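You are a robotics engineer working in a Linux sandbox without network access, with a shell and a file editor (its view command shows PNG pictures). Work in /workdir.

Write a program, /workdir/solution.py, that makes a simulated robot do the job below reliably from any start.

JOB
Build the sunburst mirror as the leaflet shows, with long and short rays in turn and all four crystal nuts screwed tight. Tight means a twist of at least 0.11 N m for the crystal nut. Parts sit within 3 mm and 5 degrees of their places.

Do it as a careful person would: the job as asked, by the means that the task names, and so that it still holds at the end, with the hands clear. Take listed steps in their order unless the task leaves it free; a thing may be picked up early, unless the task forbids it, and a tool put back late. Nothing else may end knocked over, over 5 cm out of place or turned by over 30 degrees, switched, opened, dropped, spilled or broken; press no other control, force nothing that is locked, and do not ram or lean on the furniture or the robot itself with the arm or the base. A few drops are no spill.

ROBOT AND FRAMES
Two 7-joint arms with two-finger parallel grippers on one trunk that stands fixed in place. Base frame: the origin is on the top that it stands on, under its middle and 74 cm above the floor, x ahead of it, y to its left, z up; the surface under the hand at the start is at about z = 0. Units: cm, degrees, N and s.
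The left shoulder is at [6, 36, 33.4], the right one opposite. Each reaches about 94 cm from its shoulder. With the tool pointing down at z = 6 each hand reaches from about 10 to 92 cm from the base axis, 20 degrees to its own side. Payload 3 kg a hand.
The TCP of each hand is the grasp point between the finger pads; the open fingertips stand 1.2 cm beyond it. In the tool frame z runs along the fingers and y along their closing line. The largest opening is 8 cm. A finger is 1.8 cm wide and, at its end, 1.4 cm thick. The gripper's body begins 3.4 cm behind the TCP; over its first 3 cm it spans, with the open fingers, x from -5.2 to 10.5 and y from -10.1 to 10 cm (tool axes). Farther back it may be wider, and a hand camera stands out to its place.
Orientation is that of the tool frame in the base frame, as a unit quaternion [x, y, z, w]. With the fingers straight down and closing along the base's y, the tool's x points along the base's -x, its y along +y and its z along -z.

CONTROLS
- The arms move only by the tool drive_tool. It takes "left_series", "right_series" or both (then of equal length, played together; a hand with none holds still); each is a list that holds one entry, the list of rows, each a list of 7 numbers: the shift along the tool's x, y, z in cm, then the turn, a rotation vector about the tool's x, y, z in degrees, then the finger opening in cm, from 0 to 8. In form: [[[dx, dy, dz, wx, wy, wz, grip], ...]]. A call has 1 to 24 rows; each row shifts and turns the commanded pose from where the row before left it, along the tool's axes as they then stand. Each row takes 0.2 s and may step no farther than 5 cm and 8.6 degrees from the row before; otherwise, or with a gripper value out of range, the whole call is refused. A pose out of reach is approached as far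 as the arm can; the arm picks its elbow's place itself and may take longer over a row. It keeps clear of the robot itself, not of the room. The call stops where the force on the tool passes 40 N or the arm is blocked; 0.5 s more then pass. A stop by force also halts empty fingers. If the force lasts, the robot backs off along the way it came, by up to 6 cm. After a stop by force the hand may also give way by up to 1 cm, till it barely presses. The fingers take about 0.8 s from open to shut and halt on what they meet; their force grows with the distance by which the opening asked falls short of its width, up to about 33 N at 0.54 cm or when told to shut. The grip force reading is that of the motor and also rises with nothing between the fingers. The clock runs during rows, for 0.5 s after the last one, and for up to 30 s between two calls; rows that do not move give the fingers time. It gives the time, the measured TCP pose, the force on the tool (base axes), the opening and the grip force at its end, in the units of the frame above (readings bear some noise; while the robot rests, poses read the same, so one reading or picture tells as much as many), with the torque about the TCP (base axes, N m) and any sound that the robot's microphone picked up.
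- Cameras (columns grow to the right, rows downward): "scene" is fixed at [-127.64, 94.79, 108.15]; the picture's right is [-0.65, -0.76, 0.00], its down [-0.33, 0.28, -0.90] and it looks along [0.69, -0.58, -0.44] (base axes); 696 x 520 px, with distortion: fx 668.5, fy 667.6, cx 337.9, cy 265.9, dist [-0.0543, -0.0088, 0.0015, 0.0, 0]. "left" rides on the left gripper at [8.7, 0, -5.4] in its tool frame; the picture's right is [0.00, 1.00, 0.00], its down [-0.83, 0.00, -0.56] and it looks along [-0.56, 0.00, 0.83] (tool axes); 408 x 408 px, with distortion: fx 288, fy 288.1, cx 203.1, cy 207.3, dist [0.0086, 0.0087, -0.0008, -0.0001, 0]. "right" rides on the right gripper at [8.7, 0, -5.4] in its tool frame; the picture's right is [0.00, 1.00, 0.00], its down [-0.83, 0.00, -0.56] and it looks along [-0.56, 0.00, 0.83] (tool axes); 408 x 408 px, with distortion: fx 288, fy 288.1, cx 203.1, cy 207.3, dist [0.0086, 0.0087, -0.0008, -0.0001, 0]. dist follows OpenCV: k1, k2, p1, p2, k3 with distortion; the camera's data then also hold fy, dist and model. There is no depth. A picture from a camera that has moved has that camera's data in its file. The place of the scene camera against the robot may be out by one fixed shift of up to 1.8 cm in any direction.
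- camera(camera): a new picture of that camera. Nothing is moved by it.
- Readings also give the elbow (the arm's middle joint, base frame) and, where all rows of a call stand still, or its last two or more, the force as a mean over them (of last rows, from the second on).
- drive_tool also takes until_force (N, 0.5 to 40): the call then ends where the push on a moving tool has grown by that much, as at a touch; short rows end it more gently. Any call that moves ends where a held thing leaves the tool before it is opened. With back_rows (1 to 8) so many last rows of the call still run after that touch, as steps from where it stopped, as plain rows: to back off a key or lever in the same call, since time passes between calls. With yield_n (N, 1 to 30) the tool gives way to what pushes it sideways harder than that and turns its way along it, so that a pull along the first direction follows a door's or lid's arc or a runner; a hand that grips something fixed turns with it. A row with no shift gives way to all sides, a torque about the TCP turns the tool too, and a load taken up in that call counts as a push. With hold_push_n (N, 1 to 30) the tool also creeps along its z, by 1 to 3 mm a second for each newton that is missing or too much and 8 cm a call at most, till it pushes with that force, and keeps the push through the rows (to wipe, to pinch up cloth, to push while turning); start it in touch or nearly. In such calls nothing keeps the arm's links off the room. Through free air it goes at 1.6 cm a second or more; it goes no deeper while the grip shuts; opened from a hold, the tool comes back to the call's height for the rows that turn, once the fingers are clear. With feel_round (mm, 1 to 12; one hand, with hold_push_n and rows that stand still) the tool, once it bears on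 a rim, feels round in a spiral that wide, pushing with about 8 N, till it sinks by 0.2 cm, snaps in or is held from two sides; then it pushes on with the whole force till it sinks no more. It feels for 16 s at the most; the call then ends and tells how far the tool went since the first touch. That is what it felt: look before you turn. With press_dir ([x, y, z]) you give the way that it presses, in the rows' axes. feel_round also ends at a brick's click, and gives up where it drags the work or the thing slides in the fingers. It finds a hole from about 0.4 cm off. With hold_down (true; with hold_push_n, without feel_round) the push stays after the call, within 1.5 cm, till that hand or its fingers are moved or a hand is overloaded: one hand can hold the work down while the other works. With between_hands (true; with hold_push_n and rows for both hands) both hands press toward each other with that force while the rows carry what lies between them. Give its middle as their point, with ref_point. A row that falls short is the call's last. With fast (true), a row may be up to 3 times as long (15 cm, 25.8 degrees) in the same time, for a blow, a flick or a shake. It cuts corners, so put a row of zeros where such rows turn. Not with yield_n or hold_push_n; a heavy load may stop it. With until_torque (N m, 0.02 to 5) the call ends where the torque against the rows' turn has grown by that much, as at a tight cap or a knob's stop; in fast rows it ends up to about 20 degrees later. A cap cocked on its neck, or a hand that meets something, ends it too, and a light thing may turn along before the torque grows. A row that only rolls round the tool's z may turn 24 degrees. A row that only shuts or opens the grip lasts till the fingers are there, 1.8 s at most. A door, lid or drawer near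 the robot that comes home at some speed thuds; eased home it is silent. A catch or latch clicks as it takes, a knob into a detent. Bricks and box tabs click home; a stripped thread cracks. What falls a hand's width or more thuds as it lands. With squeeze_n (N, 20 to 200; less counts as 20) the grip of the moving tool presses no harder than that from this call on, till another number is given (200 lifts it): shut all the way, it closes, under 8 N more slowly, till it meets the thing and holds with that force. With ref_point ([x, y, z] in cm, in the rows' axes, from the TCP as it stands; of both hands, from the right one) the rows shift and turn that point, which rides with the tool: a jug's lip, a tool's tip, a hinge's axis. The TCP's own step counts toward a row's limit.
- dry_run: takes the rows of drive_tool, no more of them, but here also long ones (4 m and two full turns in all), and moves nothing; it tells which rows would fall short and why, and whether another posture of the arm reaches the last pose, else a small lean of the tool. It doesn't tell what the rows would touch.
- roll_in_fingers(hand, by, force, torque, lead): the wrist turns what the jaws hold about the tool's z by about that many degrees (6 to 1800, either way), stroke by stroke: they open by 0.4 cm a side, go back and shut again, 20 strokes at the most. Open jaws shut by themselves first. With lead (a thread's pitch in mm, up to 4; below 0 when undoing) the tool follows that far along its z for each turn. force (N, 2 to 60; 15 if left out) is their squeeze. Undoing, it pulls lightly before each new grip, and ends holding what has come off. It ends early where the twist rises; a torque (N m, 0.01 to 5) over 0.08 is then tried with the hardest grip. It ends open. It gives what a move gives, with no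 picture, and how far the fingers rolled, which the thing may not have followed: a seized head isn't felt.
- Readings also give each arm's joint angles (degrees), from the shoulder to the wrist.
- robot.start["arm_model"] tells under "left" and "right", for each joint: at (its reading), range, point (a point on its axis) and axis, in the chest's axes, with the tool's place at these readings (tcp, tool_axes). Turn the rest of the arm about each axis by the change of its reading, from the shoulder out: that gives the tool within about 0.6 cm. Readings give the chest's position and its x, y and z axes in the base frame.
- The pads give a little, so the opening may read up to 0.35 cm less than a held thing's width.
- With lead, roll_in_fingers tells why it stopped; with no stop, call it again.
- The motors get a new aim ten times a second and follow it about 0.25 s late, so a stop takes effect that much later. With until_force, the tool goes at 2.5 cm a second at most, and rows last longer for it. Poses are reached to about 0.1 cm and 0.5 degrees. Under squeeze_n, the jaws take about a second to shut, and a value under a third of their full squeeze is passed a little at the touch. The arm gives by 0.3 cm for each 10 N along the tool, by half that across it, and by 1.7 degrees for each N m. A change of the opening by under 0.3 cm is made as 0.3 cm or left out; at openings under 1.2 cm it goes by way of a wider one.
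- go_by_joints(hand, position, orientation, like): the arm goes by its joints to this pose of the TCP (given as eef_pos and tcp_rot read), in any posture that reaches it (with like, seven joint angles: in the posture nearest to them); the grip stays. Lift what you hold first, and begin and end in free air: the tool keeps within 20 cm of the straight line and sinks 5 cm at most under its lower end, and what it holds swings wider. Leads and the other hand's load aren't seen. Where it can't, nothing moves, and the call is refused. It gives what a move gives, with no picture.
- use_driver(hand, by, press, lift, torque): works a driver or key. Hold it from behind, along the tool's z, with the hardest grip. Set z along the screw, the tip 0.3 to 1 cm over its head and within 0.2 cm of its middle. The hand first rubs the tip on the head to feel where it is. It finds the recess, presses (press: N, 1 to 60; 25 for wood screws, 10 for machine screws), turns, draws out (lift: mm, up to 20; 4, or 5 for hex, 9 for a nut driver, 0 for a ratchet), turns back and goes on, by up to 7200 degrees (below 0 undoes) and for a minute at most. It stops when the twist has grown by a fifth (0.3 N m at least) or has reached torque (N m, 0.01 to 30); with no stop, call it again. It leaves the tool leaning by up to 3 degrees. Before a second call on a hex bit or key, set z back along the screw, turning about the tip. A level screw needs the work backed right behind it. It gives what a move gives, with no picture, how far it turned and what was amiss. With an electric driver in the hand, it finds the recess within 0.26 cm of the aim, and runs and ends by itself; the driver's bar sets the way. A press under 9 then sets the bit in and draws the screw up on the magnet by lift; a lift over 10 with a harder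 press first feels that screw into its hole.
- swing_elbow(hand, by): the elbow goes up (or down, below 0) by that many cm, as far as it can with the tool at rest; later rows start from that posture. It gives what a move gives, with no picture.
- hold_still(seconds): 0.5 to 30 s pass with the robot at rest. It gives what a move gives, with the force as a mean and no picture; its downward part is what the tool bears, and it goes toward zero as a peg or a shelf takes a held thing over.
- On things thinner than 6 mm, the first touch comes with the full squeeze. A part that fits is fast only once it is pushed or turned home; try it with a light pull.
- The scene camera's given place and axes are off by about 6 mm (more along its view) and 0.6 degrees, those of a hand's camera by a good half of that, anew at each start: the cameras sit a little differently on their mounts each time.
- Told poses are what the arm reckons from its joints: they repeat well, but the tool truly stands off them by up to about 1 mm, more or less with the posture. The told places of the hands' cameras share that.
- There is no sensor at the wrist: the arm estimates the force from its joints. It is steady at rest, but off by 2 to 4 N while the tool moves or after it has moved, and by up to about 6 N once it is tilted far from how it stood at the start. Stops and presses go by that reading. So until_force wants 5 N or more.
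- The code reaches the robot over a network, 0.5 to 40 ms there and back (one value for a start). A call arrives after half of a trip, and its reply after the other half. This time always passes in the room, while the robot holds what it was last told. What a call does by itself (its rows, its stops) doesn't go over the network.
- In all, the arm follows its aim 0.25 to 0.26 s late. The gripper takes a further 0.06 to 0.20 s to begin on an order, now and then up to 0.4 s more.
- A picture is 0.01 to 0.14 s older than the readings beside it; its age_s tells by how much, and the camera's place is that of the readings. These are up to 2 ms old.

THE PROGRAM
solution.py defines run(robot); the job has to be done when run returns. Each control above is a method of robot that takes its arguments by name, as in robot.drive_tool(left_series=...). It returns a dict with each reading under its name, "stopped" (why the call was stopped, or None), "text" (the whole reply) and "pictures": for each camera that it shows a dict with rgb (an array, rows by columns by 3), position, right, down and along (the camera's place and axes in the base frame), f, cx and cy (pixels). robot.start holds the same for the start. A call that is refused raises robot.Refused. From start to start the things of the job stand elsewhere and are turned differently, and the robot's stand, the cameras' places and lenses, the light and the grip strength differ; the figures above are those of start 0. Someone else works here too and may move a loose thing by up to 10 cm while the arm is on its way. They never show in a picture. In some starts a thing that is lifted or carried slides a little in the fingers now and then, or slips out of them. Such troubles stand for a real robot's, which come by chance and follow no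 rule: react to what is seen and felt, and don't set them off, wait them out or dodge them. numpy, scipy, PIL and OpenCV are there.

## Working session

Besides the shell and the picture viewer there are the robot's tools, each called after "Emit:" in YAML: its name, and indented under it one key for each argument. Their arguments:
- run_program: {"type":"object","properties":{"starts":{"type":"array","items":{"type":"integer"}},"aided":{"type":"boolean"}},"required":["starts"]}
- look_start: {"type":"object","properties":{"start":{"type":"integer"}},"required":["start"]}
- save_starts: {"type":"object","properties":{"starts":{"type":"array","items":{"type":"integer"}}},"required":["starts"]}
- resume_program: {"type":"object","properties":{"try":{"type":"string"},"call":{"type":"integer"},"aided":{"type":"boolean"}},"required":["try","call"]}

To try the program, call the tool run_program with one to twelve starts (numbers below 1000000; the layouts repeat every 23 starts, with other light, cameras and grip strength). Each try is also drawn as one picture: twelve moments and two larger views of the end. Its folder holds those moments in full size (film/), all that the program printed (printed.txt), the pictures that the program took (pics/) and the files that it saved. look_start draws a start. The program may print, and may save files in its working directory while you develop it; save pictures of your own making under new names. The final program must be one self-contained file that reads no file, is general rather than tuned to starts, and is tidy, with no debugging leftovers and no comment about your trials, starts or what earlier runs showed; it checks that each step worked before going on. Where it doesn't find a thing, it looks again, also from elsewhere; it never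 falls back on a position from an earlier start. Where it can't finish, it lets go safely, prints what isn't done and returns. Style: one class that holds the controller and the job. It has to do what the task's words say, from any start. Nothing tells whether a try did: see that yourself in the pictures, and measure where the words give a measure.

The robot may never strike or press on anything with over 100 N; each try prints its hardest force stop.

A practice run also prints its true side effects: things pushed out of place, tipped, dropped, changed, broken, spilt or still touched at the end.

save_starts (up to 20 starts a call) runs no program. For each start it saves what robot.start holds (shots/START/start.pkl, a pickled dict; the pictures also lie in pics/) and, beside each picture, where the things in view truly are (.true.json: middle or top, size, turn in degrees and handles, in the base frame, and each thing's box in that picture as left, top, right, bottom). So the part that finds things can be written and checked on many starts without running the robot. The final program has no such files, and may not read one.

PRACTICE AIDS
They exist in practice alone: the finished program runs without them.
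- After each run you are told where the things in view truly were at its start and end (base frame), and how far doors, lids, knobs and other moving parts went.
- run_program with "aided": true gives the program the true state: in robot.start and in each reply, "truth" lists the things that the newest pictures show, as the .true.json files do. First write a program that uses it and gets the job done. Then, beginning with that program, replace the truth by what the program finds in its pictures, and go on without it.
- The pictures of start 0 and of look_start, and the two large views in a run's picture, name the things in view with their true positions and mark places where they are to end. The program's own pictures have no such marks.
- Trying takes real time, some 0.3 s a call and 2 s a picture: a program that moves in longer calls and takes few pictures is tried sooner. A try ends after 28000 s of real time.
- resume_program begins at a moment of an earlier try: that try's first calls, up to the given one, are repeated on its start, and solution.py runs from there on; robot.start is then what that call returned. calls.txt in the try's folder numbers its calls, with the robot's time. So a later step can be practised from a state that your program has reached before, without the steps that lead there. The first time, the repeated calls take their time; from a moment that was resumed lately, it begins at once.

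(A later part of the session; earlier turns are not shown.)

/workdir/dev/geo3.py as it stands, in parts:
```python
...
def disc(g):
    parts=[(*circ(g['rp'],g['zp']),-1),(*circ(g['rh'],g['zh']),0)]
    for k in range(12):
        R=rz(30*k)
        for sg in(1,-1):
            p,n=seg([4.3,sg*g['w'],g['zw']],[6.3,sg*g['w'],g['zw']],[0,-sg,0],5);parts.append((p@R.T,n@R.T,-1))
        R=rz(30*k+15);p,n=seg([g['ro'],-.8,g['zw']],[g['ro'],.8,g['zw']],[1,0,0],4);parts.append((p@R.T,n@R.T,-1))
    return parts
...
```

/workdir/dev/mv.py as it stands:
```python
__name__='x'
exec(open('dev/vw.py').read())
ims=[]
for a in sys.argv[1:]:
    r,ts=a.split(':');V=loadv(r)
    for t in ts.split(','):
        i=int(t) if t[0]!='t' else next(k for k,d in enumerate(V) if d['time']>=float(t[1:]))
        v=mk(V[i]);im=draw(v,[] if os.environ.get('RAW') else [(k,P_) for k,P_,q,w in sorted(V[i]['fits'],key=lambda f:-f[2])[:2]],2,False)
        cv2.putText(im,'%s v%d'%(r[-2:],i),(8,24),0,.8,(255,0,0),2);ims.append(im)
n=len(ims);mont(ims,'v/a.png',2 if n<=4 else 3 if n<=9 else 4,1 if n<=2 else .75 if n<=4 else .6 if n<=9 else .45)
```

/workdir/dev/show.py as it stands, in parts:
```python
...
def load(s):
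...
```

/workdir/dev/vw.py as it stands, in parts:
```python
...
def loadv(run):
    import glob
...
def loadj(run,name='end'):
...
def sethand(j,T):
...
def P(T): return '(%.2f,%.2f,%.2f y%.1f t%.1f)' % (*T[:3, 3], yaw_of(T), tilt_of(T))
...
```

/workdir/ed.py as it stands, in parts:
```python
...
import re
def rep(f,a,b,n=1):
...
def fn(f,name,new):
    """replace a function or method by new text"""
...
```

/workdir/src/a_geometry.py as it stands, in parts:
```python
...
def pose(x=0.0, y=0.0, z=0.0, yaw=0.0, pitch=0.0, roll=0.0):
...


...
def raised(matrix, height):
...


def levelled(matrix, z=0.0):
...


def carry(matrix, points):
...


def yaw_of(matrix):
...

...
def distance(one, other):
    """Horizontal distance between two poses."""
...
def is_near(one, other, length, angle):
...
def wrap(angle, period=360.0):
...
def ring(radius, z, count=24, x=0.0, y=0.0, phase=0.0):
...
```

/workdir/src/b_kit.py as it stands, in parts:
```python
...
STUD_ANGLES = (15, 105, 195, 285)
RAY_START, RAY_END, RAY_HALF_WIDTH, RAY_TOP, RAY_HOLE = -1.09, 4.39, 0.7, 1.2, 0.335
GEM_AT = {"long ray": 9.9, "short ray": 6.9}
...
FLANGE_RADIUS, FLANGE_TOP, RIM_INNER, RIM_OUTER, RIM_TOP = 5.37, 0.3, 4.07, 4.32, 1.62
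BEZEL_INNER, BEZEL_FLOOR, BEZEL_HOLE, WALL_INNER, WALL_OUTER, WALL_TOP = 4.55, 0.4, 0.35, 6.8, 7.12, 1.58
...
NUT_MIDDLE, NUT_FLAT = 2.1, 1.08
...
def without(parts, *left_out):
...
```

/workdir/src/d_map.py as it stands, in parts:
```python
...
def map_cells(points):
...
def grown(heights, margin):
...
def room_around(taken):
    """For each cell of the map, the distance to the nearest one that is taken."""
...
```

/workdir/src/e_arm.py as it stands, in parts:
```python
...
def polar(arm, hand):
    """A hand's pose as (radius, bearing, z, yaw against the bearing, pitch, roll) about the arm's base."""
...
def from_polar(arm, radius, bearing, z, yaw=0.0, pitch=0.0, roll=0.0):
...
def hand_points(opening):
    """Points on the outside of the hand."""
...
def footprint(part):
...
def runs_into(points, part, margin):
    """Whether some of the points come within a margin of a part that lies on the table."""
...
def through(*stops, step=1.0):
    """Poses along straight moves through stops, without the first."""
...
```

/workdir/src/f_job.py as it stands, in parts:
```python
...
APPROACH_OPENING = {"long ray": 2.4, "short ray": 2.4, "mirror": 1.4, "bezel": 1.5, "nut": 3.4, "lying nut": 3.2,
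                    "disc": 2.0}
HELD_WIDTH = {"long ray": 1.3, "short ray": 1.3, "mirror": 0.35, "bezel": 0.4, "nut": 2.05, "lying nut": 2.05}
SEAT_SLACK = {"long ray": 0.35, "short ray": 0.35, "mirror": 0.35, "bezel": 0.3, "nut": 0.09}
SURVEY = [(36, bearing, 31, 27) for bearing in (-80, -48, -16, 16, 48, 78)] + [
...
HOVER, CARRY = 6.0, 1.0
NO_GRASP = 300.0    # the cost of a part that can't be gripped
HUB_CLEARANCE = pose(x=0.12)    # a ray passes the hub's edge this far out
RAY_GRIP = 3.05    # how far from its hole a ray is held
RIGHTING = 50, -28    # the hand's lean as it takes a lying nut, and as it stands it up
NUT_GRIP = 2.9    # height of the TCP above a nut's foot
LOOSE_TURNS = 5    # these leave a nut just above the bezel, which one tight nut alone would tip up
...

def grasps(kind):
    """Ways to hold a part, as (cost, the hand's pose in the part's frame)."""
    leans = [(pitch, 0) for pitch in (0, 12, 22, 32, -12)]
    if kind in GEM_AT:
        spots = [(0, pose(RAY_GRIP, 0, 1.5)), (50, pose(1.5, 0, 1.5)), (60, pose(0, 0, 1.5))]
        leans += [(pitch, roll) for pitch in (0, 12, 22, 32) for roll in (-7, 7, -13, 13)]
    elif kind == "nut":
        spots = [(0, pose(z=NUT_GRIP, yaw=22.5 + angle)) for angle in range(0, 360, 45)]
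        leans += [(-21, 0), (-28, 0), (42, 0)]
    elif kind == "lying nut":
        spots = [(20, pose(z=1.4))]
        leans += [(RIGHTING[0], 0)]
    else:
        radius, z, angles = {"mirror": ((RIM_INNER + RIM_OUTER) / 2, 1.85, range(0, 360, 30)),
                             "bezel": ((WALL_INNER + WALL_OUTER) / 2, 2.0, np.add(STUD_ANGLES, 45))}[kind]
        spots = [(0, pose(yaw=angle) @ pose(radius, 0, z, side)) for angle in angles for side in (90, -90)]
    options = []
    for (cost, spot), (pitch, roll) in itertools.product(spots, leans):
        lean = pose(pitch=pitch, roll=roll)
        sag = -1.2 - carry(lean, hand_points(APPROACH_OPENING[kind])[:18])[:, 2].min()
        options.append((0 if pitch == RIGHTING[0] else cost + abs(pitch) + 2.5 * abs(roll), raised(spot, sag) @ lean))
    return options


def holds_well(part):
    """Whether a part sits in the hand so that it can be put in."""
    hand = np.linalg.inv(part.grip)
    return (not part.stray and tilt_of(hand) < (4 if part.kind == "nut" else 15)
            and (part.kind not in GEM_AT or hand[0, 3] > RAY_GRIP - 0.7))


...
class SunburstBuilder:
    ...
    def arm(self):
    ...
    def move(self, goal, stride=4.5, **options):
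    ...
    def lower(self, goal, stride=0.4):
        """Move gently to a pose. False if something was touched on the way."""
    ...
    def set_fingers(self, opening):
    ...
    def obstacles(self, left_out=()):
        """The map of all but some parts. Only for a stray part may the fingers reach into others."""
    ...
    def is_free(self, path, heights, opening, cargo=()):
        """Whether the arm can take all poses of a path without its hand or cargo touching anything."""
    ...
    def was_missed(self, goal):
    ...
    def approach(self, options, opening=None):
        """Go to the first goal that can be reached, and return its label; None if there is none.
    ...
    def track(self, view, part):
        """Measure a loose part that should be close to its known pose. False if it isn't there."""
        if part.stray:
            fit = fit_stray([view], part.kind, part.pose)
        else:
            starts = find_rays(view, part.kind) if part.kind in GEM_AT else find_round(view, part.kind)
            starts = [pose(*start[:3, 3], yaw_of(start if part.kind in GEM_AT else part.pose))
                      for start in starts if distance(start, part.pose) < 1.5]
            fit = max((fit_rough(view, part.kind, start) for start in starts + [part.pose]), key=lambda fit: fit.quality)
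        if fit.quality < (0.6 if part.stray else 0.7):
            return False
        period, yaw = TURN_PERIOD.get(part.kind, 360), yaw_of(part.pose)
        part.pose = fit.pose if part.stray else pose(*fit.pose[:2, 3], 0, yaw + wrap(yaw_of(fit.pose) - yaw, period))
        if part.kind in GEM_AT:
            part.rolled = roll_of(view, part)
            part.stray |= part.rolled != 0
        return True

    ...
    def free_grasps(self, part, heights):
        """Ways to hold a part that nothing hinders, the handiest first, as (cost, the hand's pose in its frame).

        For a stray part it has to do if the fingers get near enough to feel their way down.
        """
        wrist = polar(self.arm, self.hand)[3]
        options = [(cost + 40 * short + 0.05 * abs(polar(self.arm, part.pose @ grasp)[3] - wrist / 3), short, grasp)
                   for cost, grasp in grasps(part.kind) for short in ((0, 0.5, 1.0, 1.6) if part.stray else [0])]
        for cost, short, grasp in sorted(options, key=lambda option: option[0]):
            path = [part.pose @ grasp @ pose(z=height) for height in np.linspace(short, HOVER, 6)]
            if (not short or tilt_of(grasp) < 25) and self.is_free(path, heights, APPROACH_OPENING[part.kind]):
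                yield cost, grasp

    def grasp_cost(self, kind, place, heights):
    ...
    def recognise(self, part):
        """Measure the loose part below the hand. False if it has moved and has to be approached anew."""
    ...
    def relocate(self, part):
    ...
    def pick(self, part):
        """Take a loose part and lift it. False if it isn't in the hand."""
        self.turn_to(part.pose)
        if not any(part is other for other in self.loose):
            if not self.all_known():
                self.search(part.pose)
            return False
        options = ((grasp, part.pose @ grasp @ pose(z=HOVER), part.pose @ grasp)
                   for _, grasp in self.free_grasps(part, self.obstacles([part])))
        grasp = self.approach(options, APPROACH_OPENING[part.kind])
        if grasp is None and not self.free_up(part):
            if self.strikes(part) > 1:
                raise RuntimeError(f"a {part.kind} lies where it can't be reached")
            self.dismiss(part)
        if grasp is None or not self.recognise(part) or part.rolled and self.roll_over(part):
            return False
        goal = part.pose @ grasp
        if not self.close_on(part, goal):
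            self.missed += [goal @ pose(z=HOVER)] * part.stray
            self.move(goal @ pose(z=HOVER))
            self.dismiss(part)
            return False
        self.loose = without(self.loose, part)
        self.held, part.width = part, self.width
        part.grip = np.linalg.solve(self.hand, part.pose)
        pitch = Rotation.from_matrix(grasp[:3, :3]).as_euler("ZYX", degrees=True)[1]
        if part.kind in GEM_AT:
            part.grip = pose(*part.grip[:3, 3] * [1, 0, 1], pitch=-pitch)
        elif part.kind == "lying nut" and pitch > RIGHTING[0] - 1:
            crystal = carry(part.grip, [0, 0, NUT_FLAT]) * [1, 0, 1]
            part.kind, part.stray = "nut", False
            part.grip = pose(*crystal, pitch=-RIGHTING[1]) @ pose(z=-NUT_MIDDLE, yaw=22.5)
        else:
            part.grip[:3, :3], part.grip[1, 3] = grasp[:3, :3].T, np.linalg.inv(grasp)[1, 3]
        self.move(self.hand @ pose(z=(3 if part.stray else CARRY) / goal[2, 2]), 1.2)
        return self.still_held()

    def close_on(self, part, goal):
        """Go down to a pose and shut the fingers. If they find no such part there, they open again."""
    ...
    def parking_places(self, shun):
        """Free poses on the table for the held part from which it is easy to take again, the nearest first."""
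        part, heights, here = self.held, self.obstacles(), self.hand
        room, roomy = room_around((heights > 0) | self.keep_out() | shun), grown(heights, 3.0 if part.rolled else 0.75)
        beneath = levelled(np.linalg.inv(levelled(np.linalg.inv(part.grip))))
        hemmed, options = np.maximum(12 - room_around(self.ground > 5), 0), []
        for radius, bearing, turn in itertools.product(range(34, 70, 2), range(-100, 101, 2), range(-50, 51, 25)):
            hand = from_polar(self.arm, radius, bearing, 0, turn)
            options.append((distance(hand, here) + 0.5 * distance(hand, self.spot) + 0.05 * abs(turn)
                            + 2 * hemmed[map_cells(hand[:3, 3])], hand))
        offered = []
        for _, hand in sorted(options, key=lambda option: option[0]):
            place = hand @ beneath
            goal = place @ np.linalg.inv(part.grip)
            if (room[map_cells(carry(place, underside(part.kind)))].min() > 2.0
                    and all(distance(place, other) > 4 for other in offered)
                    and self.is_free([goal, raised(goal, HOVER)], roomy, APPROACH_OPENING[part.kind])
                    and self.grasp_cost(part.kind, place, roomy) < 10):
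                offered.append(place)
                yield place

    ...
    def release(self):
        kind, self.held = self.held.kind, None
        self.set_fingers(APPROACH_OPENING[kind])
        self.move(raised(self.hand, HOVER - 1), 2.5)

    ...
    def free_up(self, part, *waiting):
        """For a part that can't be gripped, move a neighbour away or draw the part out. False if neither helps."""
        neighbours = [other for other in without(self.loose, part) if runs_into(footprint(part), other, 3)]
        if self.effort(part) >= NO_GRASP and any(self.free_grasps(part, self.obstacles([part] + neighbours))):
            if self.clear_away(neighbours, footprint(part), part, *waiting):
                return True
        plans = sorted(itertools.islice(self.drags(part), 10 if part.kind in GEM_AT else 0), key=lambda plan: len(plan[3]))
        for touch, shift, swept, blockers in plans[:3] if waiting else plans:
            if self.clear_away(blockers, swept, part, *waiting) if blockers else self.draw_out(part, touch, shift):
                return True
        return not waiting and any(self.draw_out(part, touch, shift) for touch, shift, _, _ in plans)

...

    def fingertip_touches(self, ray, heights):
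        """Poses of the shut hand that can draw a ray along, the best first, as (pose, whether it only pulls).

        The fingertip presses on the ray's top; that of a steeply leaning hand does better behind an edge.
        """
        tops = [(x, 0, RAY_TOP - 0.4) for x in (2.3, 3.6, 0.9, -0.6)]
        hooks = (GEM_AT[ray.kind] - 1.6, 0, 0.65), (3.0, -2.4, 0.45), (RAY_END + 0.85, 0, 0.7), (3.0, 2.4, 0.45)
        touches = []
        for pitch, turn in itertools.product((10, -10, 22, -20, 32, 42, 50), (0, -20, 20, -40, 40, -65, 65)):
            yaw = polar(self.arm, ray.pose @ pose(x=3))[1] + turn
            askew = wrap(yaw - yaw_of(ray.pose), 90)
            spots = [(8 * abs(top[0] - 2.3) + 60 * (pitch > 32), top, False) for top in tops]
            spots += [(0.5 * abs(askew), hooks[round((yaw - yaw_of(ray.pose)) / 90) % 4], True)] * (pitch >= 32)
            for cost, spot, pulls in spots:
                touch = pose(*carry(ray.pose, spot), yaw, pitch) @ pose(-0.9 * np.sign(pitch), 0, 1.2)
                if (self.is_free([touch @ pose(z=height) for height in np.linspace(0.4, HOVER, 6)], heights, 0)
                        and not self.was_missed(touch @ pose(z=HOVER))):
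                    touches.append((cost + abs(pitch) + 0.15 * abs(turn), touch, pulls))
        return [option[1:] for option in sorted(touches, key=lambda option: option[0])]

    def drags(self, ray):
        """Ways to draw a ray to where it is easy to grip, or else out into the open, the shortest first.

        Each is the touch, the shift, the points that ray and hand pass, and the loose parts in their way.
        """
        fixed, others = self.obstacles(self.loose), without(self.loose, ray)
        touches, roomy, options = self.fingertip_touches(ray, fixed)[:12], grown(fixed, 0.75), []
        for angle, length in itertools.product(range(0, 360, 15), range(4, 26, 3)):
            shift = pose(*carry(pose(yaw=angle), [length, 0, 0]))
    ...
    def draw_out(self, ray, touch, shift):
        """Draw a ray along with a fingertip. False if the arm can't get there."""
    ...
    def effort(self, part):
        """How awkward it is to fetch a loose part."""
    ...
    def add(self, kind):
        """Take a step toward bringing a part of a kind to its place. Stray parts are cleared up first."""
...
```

```bash
cd /workdir && cat src/a_geometry.py | sed -n 1,94p; sed -n '/^def find_landmarks/,/^def /p' src/c_vision.py | head -50
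```

```text
"""Build the sunburst mirror with one arm and its hand camera.

The arm nearest to the backing disc does the work. It calibrates its camera on
the disc, surveys the table, slides the disc to a spot where the whole sunburst
is within reach, and then follows the leaflet: long rays, short rays, mirror,
bezel, nuts. Every part is looked at before it is taken, in the hand, and after
it has been put in.

Lengths are in cm and angles in degrees. Poses are 4 x 4 matrices. The "hand
frame" has its origin at the TCP, z up the fingers, y along their closing line
and x pointing away from the camera.
"""
import itertools
from types import SimpleNamespace

import cv2
import numpy as np
from scipy import ndimage
from scipy.spatial import KDTree
from scipy.spatial.transform import Rotation

# ------------------------------------------------------------------ geometry

HAND_TO_TOOL = np.diag([-1.0, 1.0, -1.0, 1.0])


def pose(x=0.0, y=0.0, z=0.0, yaw=0.0, pitch=0.0, roll=0.0):
    matrix = np.eye(4)
    matrix[:3, :3] = Rotation.from_euler("ZYX", [yaw, pitch, roll], degrees=True).as_matrix()
    matrix[:3, 3] = x, y, z
    return matrix


def nudge(step):
    """Pose from a shift and a rotation vector."""
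    matrix = np.eye(4)
    matrix[:3, :3] = cv2.Rodrigues(np.radians(np.asarray(step[3:6], float)))[0]
    matrix[:3, 3] = step[:3]
    return matrix


def offset(start, end):
    """Shift and rotation vector that lead from one pose to another, in the first one's axes."""
    matrix = np.linalg.solve(start, end)
    return np.r_[matrix[:3, 3], Rotation.from_matrix(matrix[:3, :3]).as_rotvec(degrees=True)]


def raised(matrix, height):
    return pose(z=height) @ matrix


def levelled(matrix, z=0.0):
    return pose(*matrix[:2, 3], z, yaw_of(matrix))


def carry(matrix, points):
    return np.asarray(points) @ matrix[:3, :3].T + matrix[:3, 3]


def yaw_of(matrix):
    return np.degrees(np.arctan2(matrix[1, 0], matrix[0, 0]))


def tilt_of(matrix):
    return np.degrees(np.arccos(np.clip(matrix[2, 2], -1, 1)))


def distance(one, other):
    """Horizontal distance between two poses."""
    return np.linalg.norm(one[:2, 3] - other[:2, 3])


def is_near(one, other, length, angle):
    step = offset(one, other)
    return np.linalg.norm(step[:3]) <= length and np.linalg.norm(step[3:]) <= angle


def wrap(angle, period=360.0):
    return (angle + period / 2) % period - period / 2


def ring(radius, z, count=24, x=0.0, y=0.0, phase=0.0):
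    angles = np.radians(phase + np.arange(count) * 360 / count)
    return np.stack([x + radius * np.cos(angles), y + radius * np.sin(angles), np.full(count, z)], 1)


def box(xs, ys, zs):
    return np.array(list(itertools.product(xs, ys, zs)), float)


def prism(profile, count=24, x=0.0, y=0.0, phase=0.0):
    """Corners of a turned body, given as (radius, z) pairs."""
    return np.vstack([ring(radius, z, count, x, y, phase) for radius, z in profile])

def find_landmarks(views, kind, middle, others):
    """Points in space around a spot at which the views agree on a landmark that belongs to no known part."""
    (*_, lowest), radius = LANDMARKS["lying nut" if kind == "nut" else kind]
    cell, heights = 0.125, lowest + np.arange(0, 4.5, 0.35)
    steps = np.arange(-20, 20, cell)
    grid = carry(levelled(middle), box(steps, steps, [0])).reshape(len(steps), len(steps), 3)
    known = [placed_solids([part])[-1] for part in others if part.kind.endswith(kind)]
    scores = np.zeros((len(heights), *grid.shape[:2]))
    for view in views:
        hidden = covered(view, known, 3)
        for score, z in zip(scores, heights):
            if kind in GEM_AT:
                colour = colour_at(view, GEM_COLOUR[kind], grid + [0, 0, z], hidden)
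                score += ring_share(colour, 0, radius, cell) - ring_share(colour, 1.2, 1.7, cell) - 0.003 * z
            else:
                score += roundness(view, grid + [0, 0, z], radius, cell, hidden) - 0.003 * z
    return [grid[index] + [0, 0, heights[scores[:, index[0], index[1]].argmax()]]
            for index in peaks(scores.max(0), 0.07 * len(views), 12)]


def fit_stray(views, kind, start):
```

```bash
cd /workdir && export OMP_NUM_THREADS=1 OPENBLAS_NUM_THREADS=1 && cat > /tmp/e.py <<'EOF'
import sys;sys.path.insert(0,'.')
from ed import *
rep('f','''HELD_WIDTH = {"long ray": 1.3, "short ray": 1.3, "mirror": 0.35, "bezel": 0.4, "nut": 2.05, "lying nut": 2.05}
''','''HELD_WIDTH = {"long ray": (0.97, 1.63), "short ray": (0.97, 1.63), "mirror": (0.05, 0.68), "bezel": (0.07, 0.73),
              "nut": (1.72, 2.38), "lying nut": (1.85, 3.6)}
''')
s=open('src/f_job.py').read()
a=s.index('def grasps(kind):');b=s.index('def holds_well(part):')
s=s[:a]+'''def opening_for(kind, grasp):
    """How far the fingers open for a grasp. A lying nut is wider from end to end."""
    return APPROACH_OPENING[kind] + 1.2 * abs(grasp[0, 1]) * (kind == "lying nut")


def leaning(kind, spot, pitch, roll=0):
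    """A grasp with the hand leaning, and its fingers as low as if it stood upright."""
    lean = pose(pitch=pitch, roll=roll)
    return raised(spot, -1.2 - carry(lean, hand_points(APPROACH_OPENING[kind])[:18])[:, 2].min()) @ lean


RIGHTING_GRASP = leaning("lying nut", pose(z=1.4), 50)    # it stands the nut up once the hand leans the other way
RIGHTED_LEAN = -28


def grasps(kind):
    """Ways to hold a part, as (cost, the hand's pose in the part's frame)."""
    leans = [(pitch, 0) for pitch in (0, 12, 22, 32, -12)]
    if kind in GEM_AT:
        spots = [(0, pose(RAY_GRIP, 0, 1.5)), (50, pose(1.5, 0, 1.5)), (60, pose(0, 0, 1.5))]
        leans += [(pitch, roll) for pitch in (0, 12, 22, 32) for roll in (-7, 7, -13, 13)]
    elif kind == "nut":
        spots = [(0, pose(z=NUT_GRIP, yaw=22.5 + angle)) for angle in range(0, 360, 45)]
        leans += [(-21, 0), (-28, 0), (42, 0)]
    elif kind == "lying nut":
        spots = [(20 + abs(wrap(angle, 90)), pose(yaw=angle) @ pose(0, 0.6 * np.sin(np.radians(angle)), 1.4))
                 for angle in range(0, 360, 30)]
        leans += [(-24, 0)]
    else:
        radius, z, angles = {"mirror": ((RIM_INNER + RIM_OUTER) / 2, 1.85, range(0, 360, 30)),
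                             "bezel": ((WALL_INNER + WALL_OUTER) / 2, 2.0, np.add(STUD_ANGLES, 45))}[kind]
        spots = [(0, pose(yaw=angle) @ pose(radius, 0, z, side)) for angle in angles for side in (90, -90)]
    return [(0, RIGHTING_GRASP)] * (kind == "lying nut") + [
        (cost + abs(pitch) + 2.5 * abs(roll), leaning(kind, spot, pitch, roll))
        for (cost, spot), (pitch, roll) in itertools.product(spots, leans)]


'''+s[b:]
open('src/f_job.py','w').write(s)
rep('f','''RIGHTING = 50, -28    # the hand's lean as it takes a lying nut, and as it stands it up
''','')
rep('f','''self.is_free(path, heights, APPROACH_OPENING[part.kind]):
                yield cost, grasp''','''self.is_free(path, heights, opening_for(part.kind, grasp)):
                yield cost, grasp''')
rep('f','''        if not self.close_on(part, goal):
''','''        if not self.close_on(part, grasp):
''')
rep('f','''        pitch = Rotation.from_matrix(grasp[:3, :3]).as_euler("ZYX", degrees=True)[1]
        if part.kind in GEM_AT:
''','''        if part.kind in GEM_AT:
            pitch = Rotation.from_matrix(grasp[:3, :3]).as_euler("ZYX", degrees=True)[1]
''')
rep('f','''        elif part.kind == "lying nut" and pitch > RIGHTING[0] - 1:''','''        elif grasp is RIGHTING_GRASP:''')
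rep('f','pitch=-RIGHTING[1])','pitch=-RIGHTED_LEAN)')
fn('f','close_on','''    def close_on(self, part, grasp):
        """Go down to a part and shut the fingers. If they find no such part there, they open again."""
        goal, opening = part.pose @ grasp, opening_for(part.kind, grasp)
        self.opening = opening
        if not self.move(goal @ pose(z=3.2 if part.stray else 2.2)):
            return False
        if not self.lower(goal):
            if not part.stray or not is_near(self.hand, goal, 1.2, 5):
                return False
            self.move(raised(self.hand, 0.1))
        self.set_fingers(0)
        least, most = HELD_WIDTH[part.kind]
        if least < self.width < most:
            return True
        self.set_fingers(opening)
        return False
''')
rep('f','''        for radius, bearing, turn in itertools.product(range(34, 70, 2), range(-100, 101, 2), range(-50, 51, 25)):
            hand = from_polar(self.arm, radius, bearing, 0, turn)
''','''        ahead = -yaw_of(beneath) if part.kind == "lying nut" else 0
        for radius, bearing, turn in itertools.product(range(34, 70, 2), range(-100, 101, 2), range(-50, 51, 25)):
            hand = from_polar(self.arm, radius, bearing, 0, ahead + turn)
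''')
rep('f','''roomy, APPROACH_OPENING[part.kind])
                    and self.grasp_cost''','''roomy, self.width + 1.2)
                    and self.grasp_cost''')
rep('f','''        self.set_fingers(APPROACH_OPENING[kind])
        self.move(raised(self.hand, HOVER - 1), 2.5)''','''        self.set_fingers(max(APPROACH_OPENING[kind], self.opening or self.width + 1))
        self.move(raised(self.hand, HOVER - 1), 2.5)''')
EOF
python /tmp/e.py; grep -n "def release" -A5 src/f_job.py; python - <<'EOF'
import pickle
st=pickle.load(open('/workdir/shots/100/start.pkl','rb'))
print(st['arm_model']['right']['range'],st['arm_model']['left']['range'])
EOF
cat dev/stray.py | head -30; head -30 dev/vw.py | cut -c1-200
```

```text
705:    def release(self):
706-        kind, self.held = self.held.kind, None
707-        self.set_fingers(max(APPROACH_OPENING[kind], self.opening or self.width + 1))
708-        self.move(raised(self.hand, HOVER - 1), 2.5)
709-
710-    def measure_held(self, view):
[[-164.0, 164.0], [-99.0, 99.0], [-164.0, 164.0], [6.0, 174.0], [-164.0, 164.0], [-33.0, 179.0], [-209.0, 119.0]] [[-164.0, 164.0], [-99.0, 99.0], [-164.0, 164.0], [6.0, 174.0], [-164.0, 164.0], [-33.0, 179.0], [-209.0, 119.0]]
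"""stray.py RUN:i,j,k:kind ... : run the stray finder on saved views"""
__name__='x'
exec(open('dev/vw.py').read())
ims=[]
for a in sys.argv[1:]:
    r,idx,kind=a.split(':');V=loadv(r);kind=kind.replace('_',' ')
    if idx[0]=='t': i=next(k for k,d in enumerate(V) if d['time']>float(idx[1:]));idx=[i,i+1,i+2]
    else: idx=list(map(int,idx.split(',')))
    vs=[mk(V[i]) for i in idx];e=V[idx[0]];v=vs[0]
    for p in e['fitted']: p.pose=e['disc']@p.seat
    mid=pose(*(v.camera[:3,3]+v.camera[:3,2]*(-v.camera[2,3]/v.camera[2,2]))[:2])
    t=time.time();pts=find_landmarks(vs,kind,mid,e['fitted']+e['loose']);t1=time.time()-t
    parts=[stray_at(vs,kind,p) for p in pts[:12]]
    print(a,idx,'%.1fs %.1fs'%(t1,time.time()-t),len(pts))
    for p,q in zip(pts,parts): print('   ',p.round(1),q.kind,P(q.pose),'q%.2f'%q.quality, [roll_of(w,q) for w in vs] if kind in GEM_AT else '')
    best=max(parts,key=lambda p:p.quality) if parts else None
    ims.append(draw(v,[(best.kind,best.pose)] if best else [],2,False))
n=len(ims);mont(ims,'v/a.png',2 if n<=4 else 3,.75 if n<=4 else .6)
exec(open('dev/off.py').read())
def loadv(run):
    import glob
    d=glob.glob('runs/'+run+'*')[0] if not os.path.isdir('runs/'+run) else 'runs/'+run
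    return pickle.load(open(d+'/views.pkl','rb'))
import os
def mk(d):
    v=make_view(d['pic'],d['hand'],d['opening']);set_mount(v,d['mount']);classify(v,d['tone'] if d['tone'] is not None else table_tone([v]));v.rgb=np.asarray(d['pic']['rgb']);v.d=d
    return v
if __name__=='__main__':
    V=loadv(sys.argv[1]);ims=[];raw='raw' in sys.argv;sc=2
    idx=[int(a) for a in sys.argv[2:] if a.lstrip('-').isdigit()]
    for i in idx:
        v=mk(V[i]);im=draw(v,[] if raw else [(k,P) for k,P,q,w in V[i]['fits']],sc,not raw)
        cv2.putText(im,'v%d'%i,(8,24),0,.8,(255,0,0),2);ims.append(im)
    n=len(ims);mont(ims,'v/a.png',2 if n<=4 else 3 if n<=9 else 4,1 if n<=2 else .75 if n<=4 else .6 if n<=9 else .45)
def loadj(run,name='end'):
    f=sorted(glob.glob('runs/%s/state_%s_*.pkl'%(run,name)))[-1]
    j=SunburstBuilder.__new__(SunburstBuilder);vars(j).update(pickle.load(open(f,'rb')));j.reading={};return j
def sethand(j,T):
    j.reading=dict(j.reading);j.reading[j.side+'_eef_pos']=T[:3,3];j.reading[j.side+'_tcp_rot']=Rotation.from_matrix((T@HAND_TO_TOOL)[:3,:3]).as_quat()
    j.reading[j.side+'_joint angles']=solve_joints(j.arm,T);j.reading[j.side+'_width']=2.4
def P(T): return '(%.2f,%.2f,%.2f y%.1f t%.1f)' % (*T[:3, 3], yaw_of(T), tilt_of(T))
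def show_map(j,out='v/a.png',sc=2):
    H=np.maximum(j.ground,heights_of(j.loose+j.assembly()))
    im=cv2.applyColorMap(np.uint8(np.clip(np.sqrt(H)*45,0,255)),cv2.COLORMAP_TURBO)[...,::-1].copy();im[H==0]=255;im[H>=TALL]=60
    im[(H>0)&(j.ground==0)]=(200,0,200)
    if j.spot is not None:
        r,c=map_cells(j.spot[:3,3]);cv2.circle(im,(int(c),int(r)),int(WORK_ROOM/CELL),(0,160,0),1)
    r,c=map_cells(j.arm.base[:3,3]);cv2.circle(im,(int(c),int(r)),4,(255,0,0),-1)
```

```bash
cd /workdir && export OMP_NUM_THREADS=1 OPENBLAS_NUM_THREADS=1 && cat > /tmp/e.py <<'EOF'
import sys;sys.path.insert(0,'.')
from ed import *
fn('f','release','''    def release(self):
        part, self.held = self.held, None
        self.set_fingers(part.opening)
        self.move(raised(self.hand, HOVER - 1), 2.5)
''')
rep('f','roomy, self.width + 1.2)','roomy, part.opening)')
rep('f','''        self.held, part.width = part, self.width
''','''        self.held, part.width, part.opening = part, self.width, opening_for(part.kind, grasp)
''')
EOF
python /tmp/e.py; cat > /tmp/t.py <<'EOF'
__name__='x'
exec(open('dev/vw.py').read())
for run,idx in(('024_start206',None),('024_start207',140),('024_start207',None)):
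    j=loadj(run,'last');V=loadv(run)
    if idx: j.loose=V[idx]['loose'];j.fitted=V[idx]['fitted'];j.disc.pose=V[idx]['disc']
    nut=[p for p in j.loose if p.stray][0];sethand(j,from_polar(j.arm,40,polar(j.arm,nut.pose)[1],22,0,25))
    print(run,P(nut.pose),P(np.linalg.solve(j.disc.pose,nut.pose)));t=time.time()
    for c,g in itertools.islice(j.free_grasps(nut,j.obstacles([nut])),6): print('  %.0f'%c,P(g))
    print(time.time()-t)
EOF
python /tmp/t.py; python dev/mv.py 024_start207:t1725,t1740,t1752,t1760
```

```text
024_start206 (44.45,-52.65,0.17 y-168.9 t0.1) (-43.88,-35.12,0.16 y143.0 t0.1)
  22 (-0.00,-0.00,1.40 y180.0 t0.0)
  34 (-0.00,-0.00,1.56 y180.0 t12.0)
  42 (-0.00,-0.00,1.40 y180.0 t0.0)
  46 (-0.00,-0.00,1.66 y180.0 t24.0)
  54 (-0.00,-0.00,1.56 y180.0 t12.0)
  62 (-0.00,-0.00,1.40 y180.0 t0.0)
0.0739138126373291
024_start207 (27.12,-10.71,0.54 y50.3 t1.1) (-1.93,10.41,0.58 y-115.7 t1.2)
  84 (0.00,0.00,1.40 y0.0 t0.0)
  93 (-0.00,-0.00,1.40 y180.0 t0.0)
  96 (0.00,0.00,1.56 y0.0 t12.0)
  100 (-0.60,0.00,1.56 y-90.0 t12.0)
  100 (-0.60,0.00,1.56 y90.0 t12.0)
  101 (-0.60,0.00,1.56 y90.0 t12.0)
0.1056680679321289
024_start207 (28.06,-11.97,-0.04 y50.8 t0.7) (-3.21,11.21,-0.00 y-114.9 t0.7)
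  127 (-0.15,-0.26,1.56 y-30.0 t12.0)
  129 (-0.45,0.26,1.56 y60.0 t12.0)
  132 (-0.45,0.26,1.56 y-120.0 t12.0)
  132 (-0.45,-0.26,1.56 y120.0 t12.0)
  134 (-0.15,-0.26,1.56 y150.0 t12.0)
  137 (-0.15,-0.26,1.65 y-30.0 t22.0)
0.12979865074157715
```

View /workdir/v/a.png

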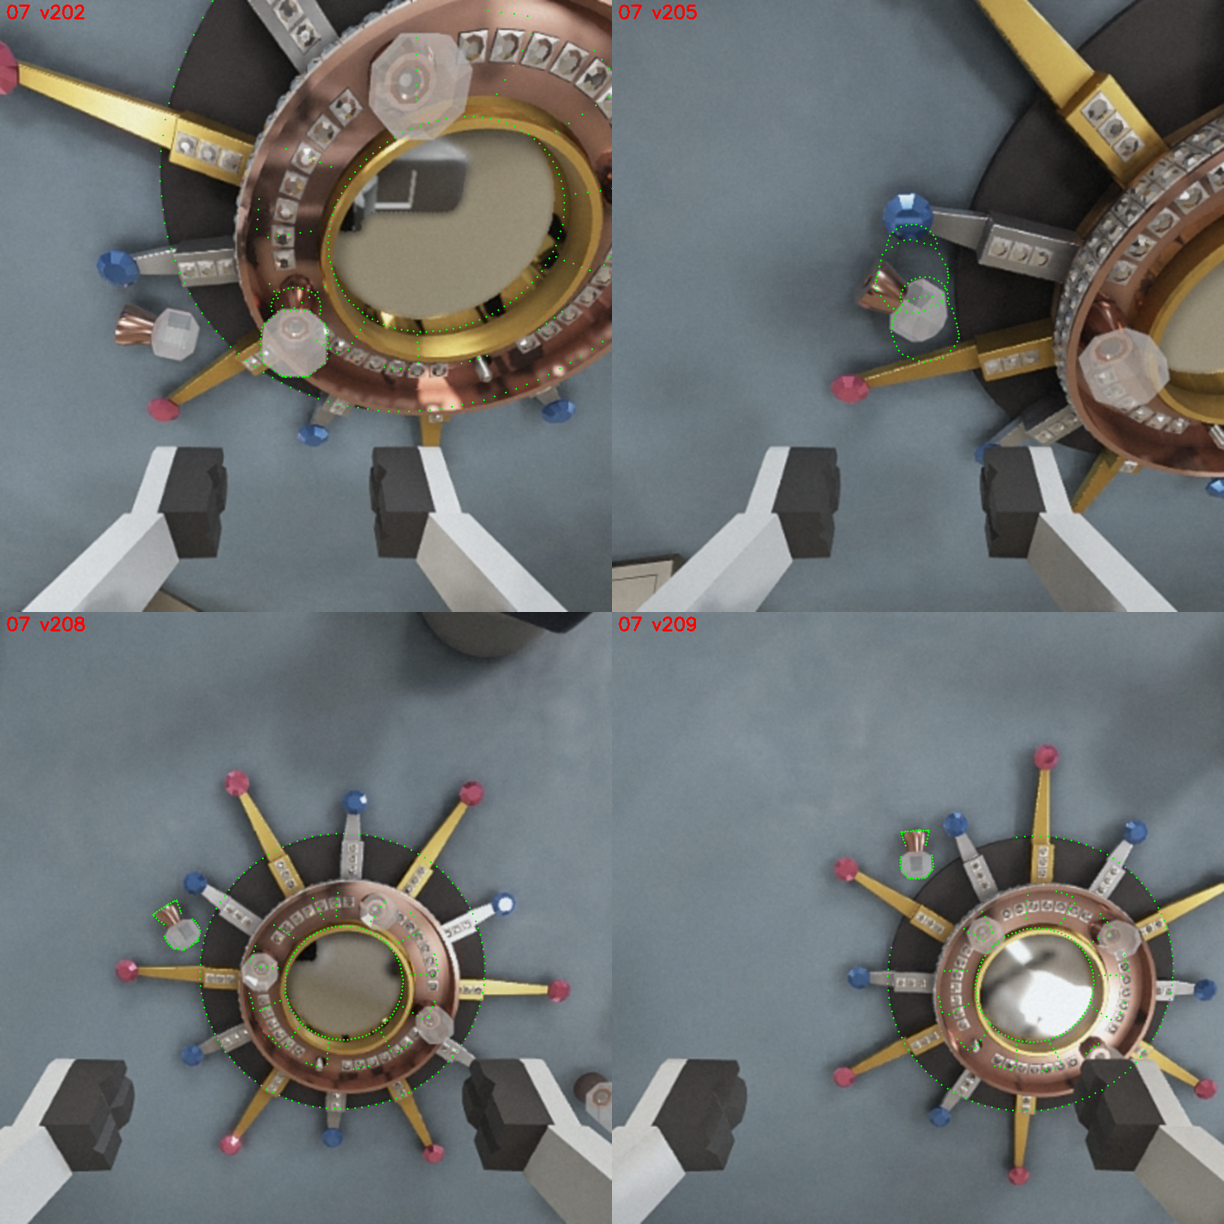

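```bash
cd /workdir && export OMP_NUM_THREADS=1 OPENBLAS_NUM_THREADS=1 && cat > /tmp/e.py <<'EOF'
import sys;sys.path.insert(0,'.')
from ed import *
fn('f','fingertip_touches','''    def fingertip_touches(self, part, heights):
        """Poses of the shut hand that can draw a ray or a lying nut along, the best first, as (pose, only pulls).

        The fingertip presses on the part's top; that of a steeply leaning hand does better behind a ray's edge.
        """
        if part.kind in GEM_AT:
            tops = [(8 * abs(x - 2.3), (x, 0, RAY_TOP - 0.4)) for x in (2.3, 3.6, 0.9, -0.6)]
            hooks = (GEM_AT[part.kind] - 1.6, 0, 0.65), (3.0, -2.4, 0.45), (RAY_END + 0.85, 0, 0.7), (3.0, 2.4, 0.45)
            pitches = 10, -10, 22, -20, 32, 42, 50
        else:
            tops, hooks, pitches = [(0, (0, 0, 2 * NUT_FLAT - 0.4))], (), (0, 10, -10, 22, -20, 32)
        touches = []
        for pitch, turn in itertools.product(pitches, (0, -20, 20, -40, 40, -65, 65)):
            yaw = polar(self.arm, part.pose @ pose(x=3))[1] + turn
            spots = [(cost + 60 * (pitch > 32), top, False) for cost, top in tops]
            if hooks and pitch >= 32:
                across = yaw - yaw_of(part.pose)
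                spots.append((0.5 * abs(wrap(across, 90)), hooks[round(across / 90) % 4], True))
            for cost, spot, pulls in spots:
                touch = pose(*carry(part.pose, spot), yaw, pitch) @ pose(-0.9 * np.sign(pitch), 0, 1.2)
                if (self.is_free([touch @ pose(z=height) for height in np.linspace(0.4, HOVER, 6)], heights, 0)
                        and not self.was_missed(touch @ pose(z=HOVER))):
                    touches.append((cost + abs(pitch) + 0.15 * abs(turn), touch, pulls))
        return [option[1:] for option in sorted(touches, key=lambda option: option[0])]
''')
s=open('src/f_job.py').read()
a=s.index('    def drags(');b=s.index('    # ----',a)
print(s[a:b])
EOF
python /tmp/e.py
```

```text
    def drags(self, ray):
        """Ways to draw a ray to where it is easy to grip, or else out into the open, the shortest first.

        Each is the touch, the shift, the points that ray and hand pass, and the loose parts in their way.
        """
        fixed, others = self.obstacles(self.loose), without(self.loose, ray)
        touches, roomy, options = self.fingertip_touches(ray, fixed)[:12], grown(fixed, 0.75), []
        for angle, length in itertools.product(range(0, 360, 15), range(4, 26, 3)):
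            shift = pose(*carry(pose(yaw=angle), [length, 0, 0]))
            swept = np.vstack([footprint(ray) + shift[:3, 3] * done / length for done in np.arange(2, length + 0.1, 0.5)])
            if (fixed[map_cells(swept)] < swept[:, 2] + 0.3).all():
                options.append((length + 20 * sum(runs_into(swept, part, 1.0) for part in others), shift, swept))
        options.sort(key=lambda option: option[0])
        room = room_around(self.ground > 5)

        def clearance(place):
            return room[map_cells(carry(place, [RAY_GRIP, 0, 0]))]

        for helps in (lambda place: self.grasp_cost(ray.kind, place, roomy) < 28,
                      lambda place: distance(ray.pose, self.arm.base) + 3.5 < distance(place, self.arm.base) < 26,
                      lambda place: clearance(ray.pose) + 2.5 < clearance(place) < 14):
            for _, shift, swept in (option for option in options[:80] if touches and helps(option[1] @ ray.pose)):
                plans = []
                for touch, pulls in touches:
                    if pulls and levelled(touch)[:3, 0] @ shift[:3, 3] < 0.85 * np.linalg.norm(shift[:3, 3]):
                        continue
                    path = through(touch @ pose(z=HOVER), touch, shift @ touch, shift @ touch @ pose(z=HOVER))
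                    points = np.vstack([swept] + [carry(place, hand_points(0)) for place in path])
                    plans.append(([part for part in others if runs_into(points, part, 0.8)], touch, path, points))
                for blockers, touch, path, points in sorted(plans, key=lambda plan: len(plan[0])):
                    if self.is_free(path, fixed, 0):
                        yield touch, shift, points, blockers
                        break

    def draw_out(self, ray, touch, shift):
        """Draw a ray along with a fingertip. False if the arm can't get there."""
        if not self.approach([(True, touch @ pose(z=HOVER), touch, shift @ touch)], 0):
            return False
        self.missed.append(touch @ pose(z=HOVER))
        touch = np.linalg.solve(ray.pose, touch)
        if self.recognise(ray):
            touch = ray.pose @ touch
            self.move(raised(touch, 1.3), 2.0)
            pressed = not self.lower(touch, 0.25)
            start = raised(self.hand, -0.25 * pressed)
            self.move(start)
            self.move(shift @ start, 1.0, until_force=20.0)
            ray.pose = pose(*(self.hand - touch)[:2, 3]) @ ray.pose
            self.move(raised(self.hand, HOVER))
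            self.relocate(ray)
        return True
```

```bash
cd /workdir && export OMP_NUM_THREADS=1 OPENBLAS_NUM_THREADS=1 && cat > /tmp/e.py <<'EOF'
import sys;sys.path.insert(0,'.')
from ed import *
fn('f','drags','''    def drags(self, part):
        """Ways to draw a part to where it is easy to grip, or else out into the open, the shortest first.

        Each is the touch, the shift, the points that part and hand pass, and the loose parts in their way.
        """
        fixed, others = self.obstacles(self.loose), without(self.loose, part)
        touches, roomy, options = self.fingertip_touches(part, fixed)[:12], grown(fixed, 0.75), []
        sole = footprint(part) if part.kind in GEM_AT else carry(part.pose, ring(0.7, 0, 8))
        for angle, length in itertools.product(range(0, 360, 15), range(4, 26, 3)):
            shift = pose(*carry(pose(yaw=angle), [length, 0, 0]))
            swept = np.vstack([sole + shift[:3, 3] * done / length for done in np.arange(2, length + 0.1, 0.5)])
            if (fixed[map_cells(swept)] < swept[:, 2] + 0.3).all():
                options.append((length + 20 * sum(runs_into(swept, other, 1.0) for other in others), shift, swept))
        options.sort(key=lambda option: option[0])
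        room = room_around(self.ground > 5)

        def clearance(place):
            return room[map_cells(carry(place, [RAY_GRIP * (part.kind in GEM_AT), 0, 0]))]

        for helps in (lambda place: self.grasp_cost(part.kind, place, roomy) < 28,
                      lambda place: distance(part.pose, self.arm.base) + 3.5 < distance(place, self.arm.base) < 26,
                      lambda place: clearance(part.pose) + 2.5 < clearance(place) < 14):
            for _, shift, swept in (option for option in options[:80] if touches and helps(option[1] @ part.pose)):
                plans = []
                for touch, pulls in touches:
                    if pulls and levelled(touch)[:3, 0] @ shift[:3, 3] < 0.85 * np.linalg.norm(shift[:3, 3]):
                        continue
                    borne = touch if part.kind in GEM_AT else raised(touch, 0.4)
                    path = through(touch @ pose(z=HOVER), borne, shift @ borne, shift @ touch @ pose(z=HOVER))
                    points = np.vstack([swept] + [carry(place, hand_points(0)) for place in path])
                    plans.append(([other for other in others if runs_into(points, other, 0.8)], touch, path, points))
                for blockers, touch, path, points in sorted(plans, key=lambda plan: len(plan[0])):
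                    if self.is_free(path, fixed, 0):
                        yield touch, shift, points, blockers
                        break
''')
fn('f','draw_out','''    def draw_out(self, part, touch, shift):
        """Draw a part along with a fingertip. False if the arm can't get there."""
        if not self.approach([(True, touch @ pose(z=HOVER), touch, shift @ touch)], 0):
            return False
        self.missed.append(touch @ pose(z=HOVER))
        touch = np.linalg.solve(part.pose, touch)
        if self.recognise(part):
            touch = part.pose @ touch
            self.move(raised(touch, 1.3), 2.0)
            self.lower(raised(touch, 0.75))
            pressed = not self.lower(touch, 0.1)
            start = raised(self.hand, -0.14 * pressed)
            self.move(start)
            self.move(shift @ start, 0.4, until_force=15.0)
            part.pose = pose(*(self.hand - touch)[:2, 3]) @ part.pose
            self.move(raised(self.hand, HOVER))
            self.relocate(part)
        return True
''')
rep('f','''        plans = sorted(itertools.islice(self.drags(part), 10 if part.kind in GEM_AT else 0), key=lambda plan: len(plan[3]))
''','''        if part.kind not in (*GEM_AT, "lying nut"):
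            return False
        plans = sorted(itertools.islice(self.drags(part), 10), key=lambda plan: len(plan[3]))
''')
rep('f','''        options = ((grasp, part.pose @ grasp @ pose(z=HOVER), part.pose @ grasp)
''','''        if part.kind == "lying nut" and self.effort(part) > CRAMPED and self.free_up(part):
            return False
        options = ((grasp, part.pose @ grasp @ pose(z=HOVER), part.pose @ grasp)
''')
rep('f','''NO_GRASP = 300.0    # the cost of a part that can't be gripped
''','''CRAMPED, NO_GRASP = 75.0, 300.0    # the costs of a part that can hardly be gripped, and not at all
''')
EOF
python /tmp/e.py; cat >> /tmp/t.py <<'EOF'
    t=time.time()
    for touch,shift,_,bl in itertools.islice(j.drags(nut),3): print('  drag',P(touch),P(shift),len(bl))
    print(time.time()-t,j.effort(nut))
EOF
python /tmp/t.py | grep -v "^  [0-9]"
```

```text
024_start206 (44.45,-52.65,0.17 y-168.9 t0.1) (-43.88,-35.12,0.16 y143.0 t0.1)
0.07323145866394043
  drag (44.45,-52.65,3.13 y-25.9 t0.0) (-1.04,3.86,0.00 y0.0 t0.0) 0
  drag (44.45,-52.65,3.13 y-25.9 t0.0) (-2.00,3.46,0.00 y0.0 t0.0) 0
  drag (44.45,-52.65,3.13 y-25.9 t0.0) (-2.83,2.83,0.00 y0.0 t0.0) 0
0.451585054397583 22.105837595293764
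024_start207 (27.12,-10.71,0.54 y50.3 t1.1) (-1.93,10.41,0.58 y-115.7 t1.2)
0.10610508918762207
  drag (26.67,-11.25,3.64 y50.1 t10.0) (6.50,-11.26,0.00 y0.0 t0.0) 0
  drag (26.67,-11.25,3.64 y50.1 t10.0) (8.00,-13.86,0.00 y0.0 t0.0) 0
  drag (27.10,-10.73,3.50 y50.1 t0.0) (12.50,-21.65,0.00 y0.0 t0.0) 0
1.870204210281372 85.41927947518346
024_start207 (28.06,-11.97,-0.04 y50.8 t0.7) (-3.21,11.21,-0.00 y-114.9 t0.7)
0.16173434257507324
1.801903486251831 128.78107308161663
```

```bash
cd /workdir && export OMP_NUM_THREADS=1 OPENBLAS_NUM_THREADS=1 && cat > /tmp/t2.py <<'EOF'
__name__='x'
exec(open('dev/vw.py').read())
j=loadj('024_start207','last');nut=[p for p in j.loose if p.stray][0];sethand(j,from_polar(j.arm,40,polar(j.arm,nut.pose)[1],22,0,25))
H=j.obstacles(j.loose);r,c=map_cells(nut.pose[:3,3])
np.set_printoptions(linewidth=250,precision=1,suppress=True)
for row in H[r-16:r+17:2,c-36:c+20:2]: print(' '.join('%3.1f'%min(x,9.9) if x else ' . ' for x in row))
print(len(j.fingertip_touches(nut,H)))
for L in (4,7,10,13):
    print(L,[round(j.grasp_cost(nut.kind,pose(*carry(pose(yaw=a),[L,0,0]))@nut.pose,grown(H,.75))) for a in(-120,-105,-90,-75,-60)])
EOF
python /tmp/t2.py
```

```text
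 .   .   .   .   .   .   .   .   .   .   .   .   .   .   .   .   .  1.7 1.7 1.7  .   .  0.6 0.6 0.6 0.6 0.6 0.6
 .   .   .   .   .   .   .   .   .   .   .   .   .   .   .   .  1.7 1.7 1.7 1.7 1.2 1.2 1.2 1.8 1.8 0.6 0.6 0.6
 .   .   .   .   .   .   .   .   .   .   .   .   .   .   .   .  1.7 1.7 1.7 1.7 1.2 1.2 1.2 1.8 1.8 1.8 1.8 1.8
 .   .   .   .   .   .   .   .   .   .   .   .   .   .   .   .   .  1.7 1.7 1.7 1.2 1.2 1.8 1.8 1.8 1.8 1.8 3.8
 .   .   .   .   .   .   .   .   .   .   .   .   .   .   .   .   .   .   .   .   .  1.2 1.8 1.8 1.8 1.8 1.8 3.8
 .   .   .   .   .   .   .   .   .   .   .   .   .   .   .   .   .   .   .   .   .  0.6 0.6 0.6 1.8 1.8 1.8 3.8
 .   .   .   .   .   .   .   .   .   .   .   .   .   .   .   .   .   .   .   .   .  0.6 0.6 0.6 0.6 0.6 0.6 3.8
 .   .   .   .   .   .   .   .   .   .   .   .   .   .   .   .   .   .   .   .   .  0.6 0.6 0.6 0.6 0.6 0.6 3.8
 .   .   .   .   .   .   .   .   .   .   .   .   .   .   .   .   .   .   .   .   .  0.6 0.6 0.6 0.6 0.6 0.6 5.7
 .   .   .   .   .   .   .   .   .   .   .   .   .   .   .   .   .   .   .   .   .  0.6 0.6 0.6 0.6 0.6 0.6 3.8
 .   .   .   .   .   .   .   .   .   .   .   .   .   .   .   .   .   .   .   .   .  0.6 0.6 0.6 0.6 0.6 1.8 3.8
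 .   .   .   .   .   .   .   .   .   .   .   .   .   .   .   .   .   .   .   .   .  0.6 1.2 1.8 1.8 1.8 1.8 3.8
 .   .   .   .   .   .   .   .   .   .   .   .   .   .   .   .   .   .   .  1.2 1.2 1.2 1.8 1.8 1.8 1.8 1.8 3.8
 .   .   .   .   .   .   .   .   .   .   .   .   .   .   .   .  1.2 1.2 1.2 1.2 1.2 1.2 1.2 1.8 1.8 1.8 1.8 1.8
 .   .   .   .   .   .   .   .   .   .   .  1.7 1.7 1.7 1.2 1.2 1.2 1.2 1.2 1.2 1.2 1.2 1.2 1.8 1.8 1.8 0.6 0.6
 .   .   .   .   .   .   .   .   .   .  1.7 1.7 1.7 1.7 1.7 1.2 1.2 1.2 1.2 1.2 1.2 1.2 0.6 0.6 0.6 0.6 0.6 0.6
 .   .   .   .   .   .   .   .   .   .  1.7 1.7 1.7 1.7 1.7 1.2 1.2  .   .   .   .   .   .  0.6 0.6 0.6 0.6 0.6
28
4 [46, 46, 32, 300, 300]
7 [42, 43, 33, 33, 43]
10 [42, 43, 43, 33, 33]
13 [1, 1, 1, 1, 33]
```

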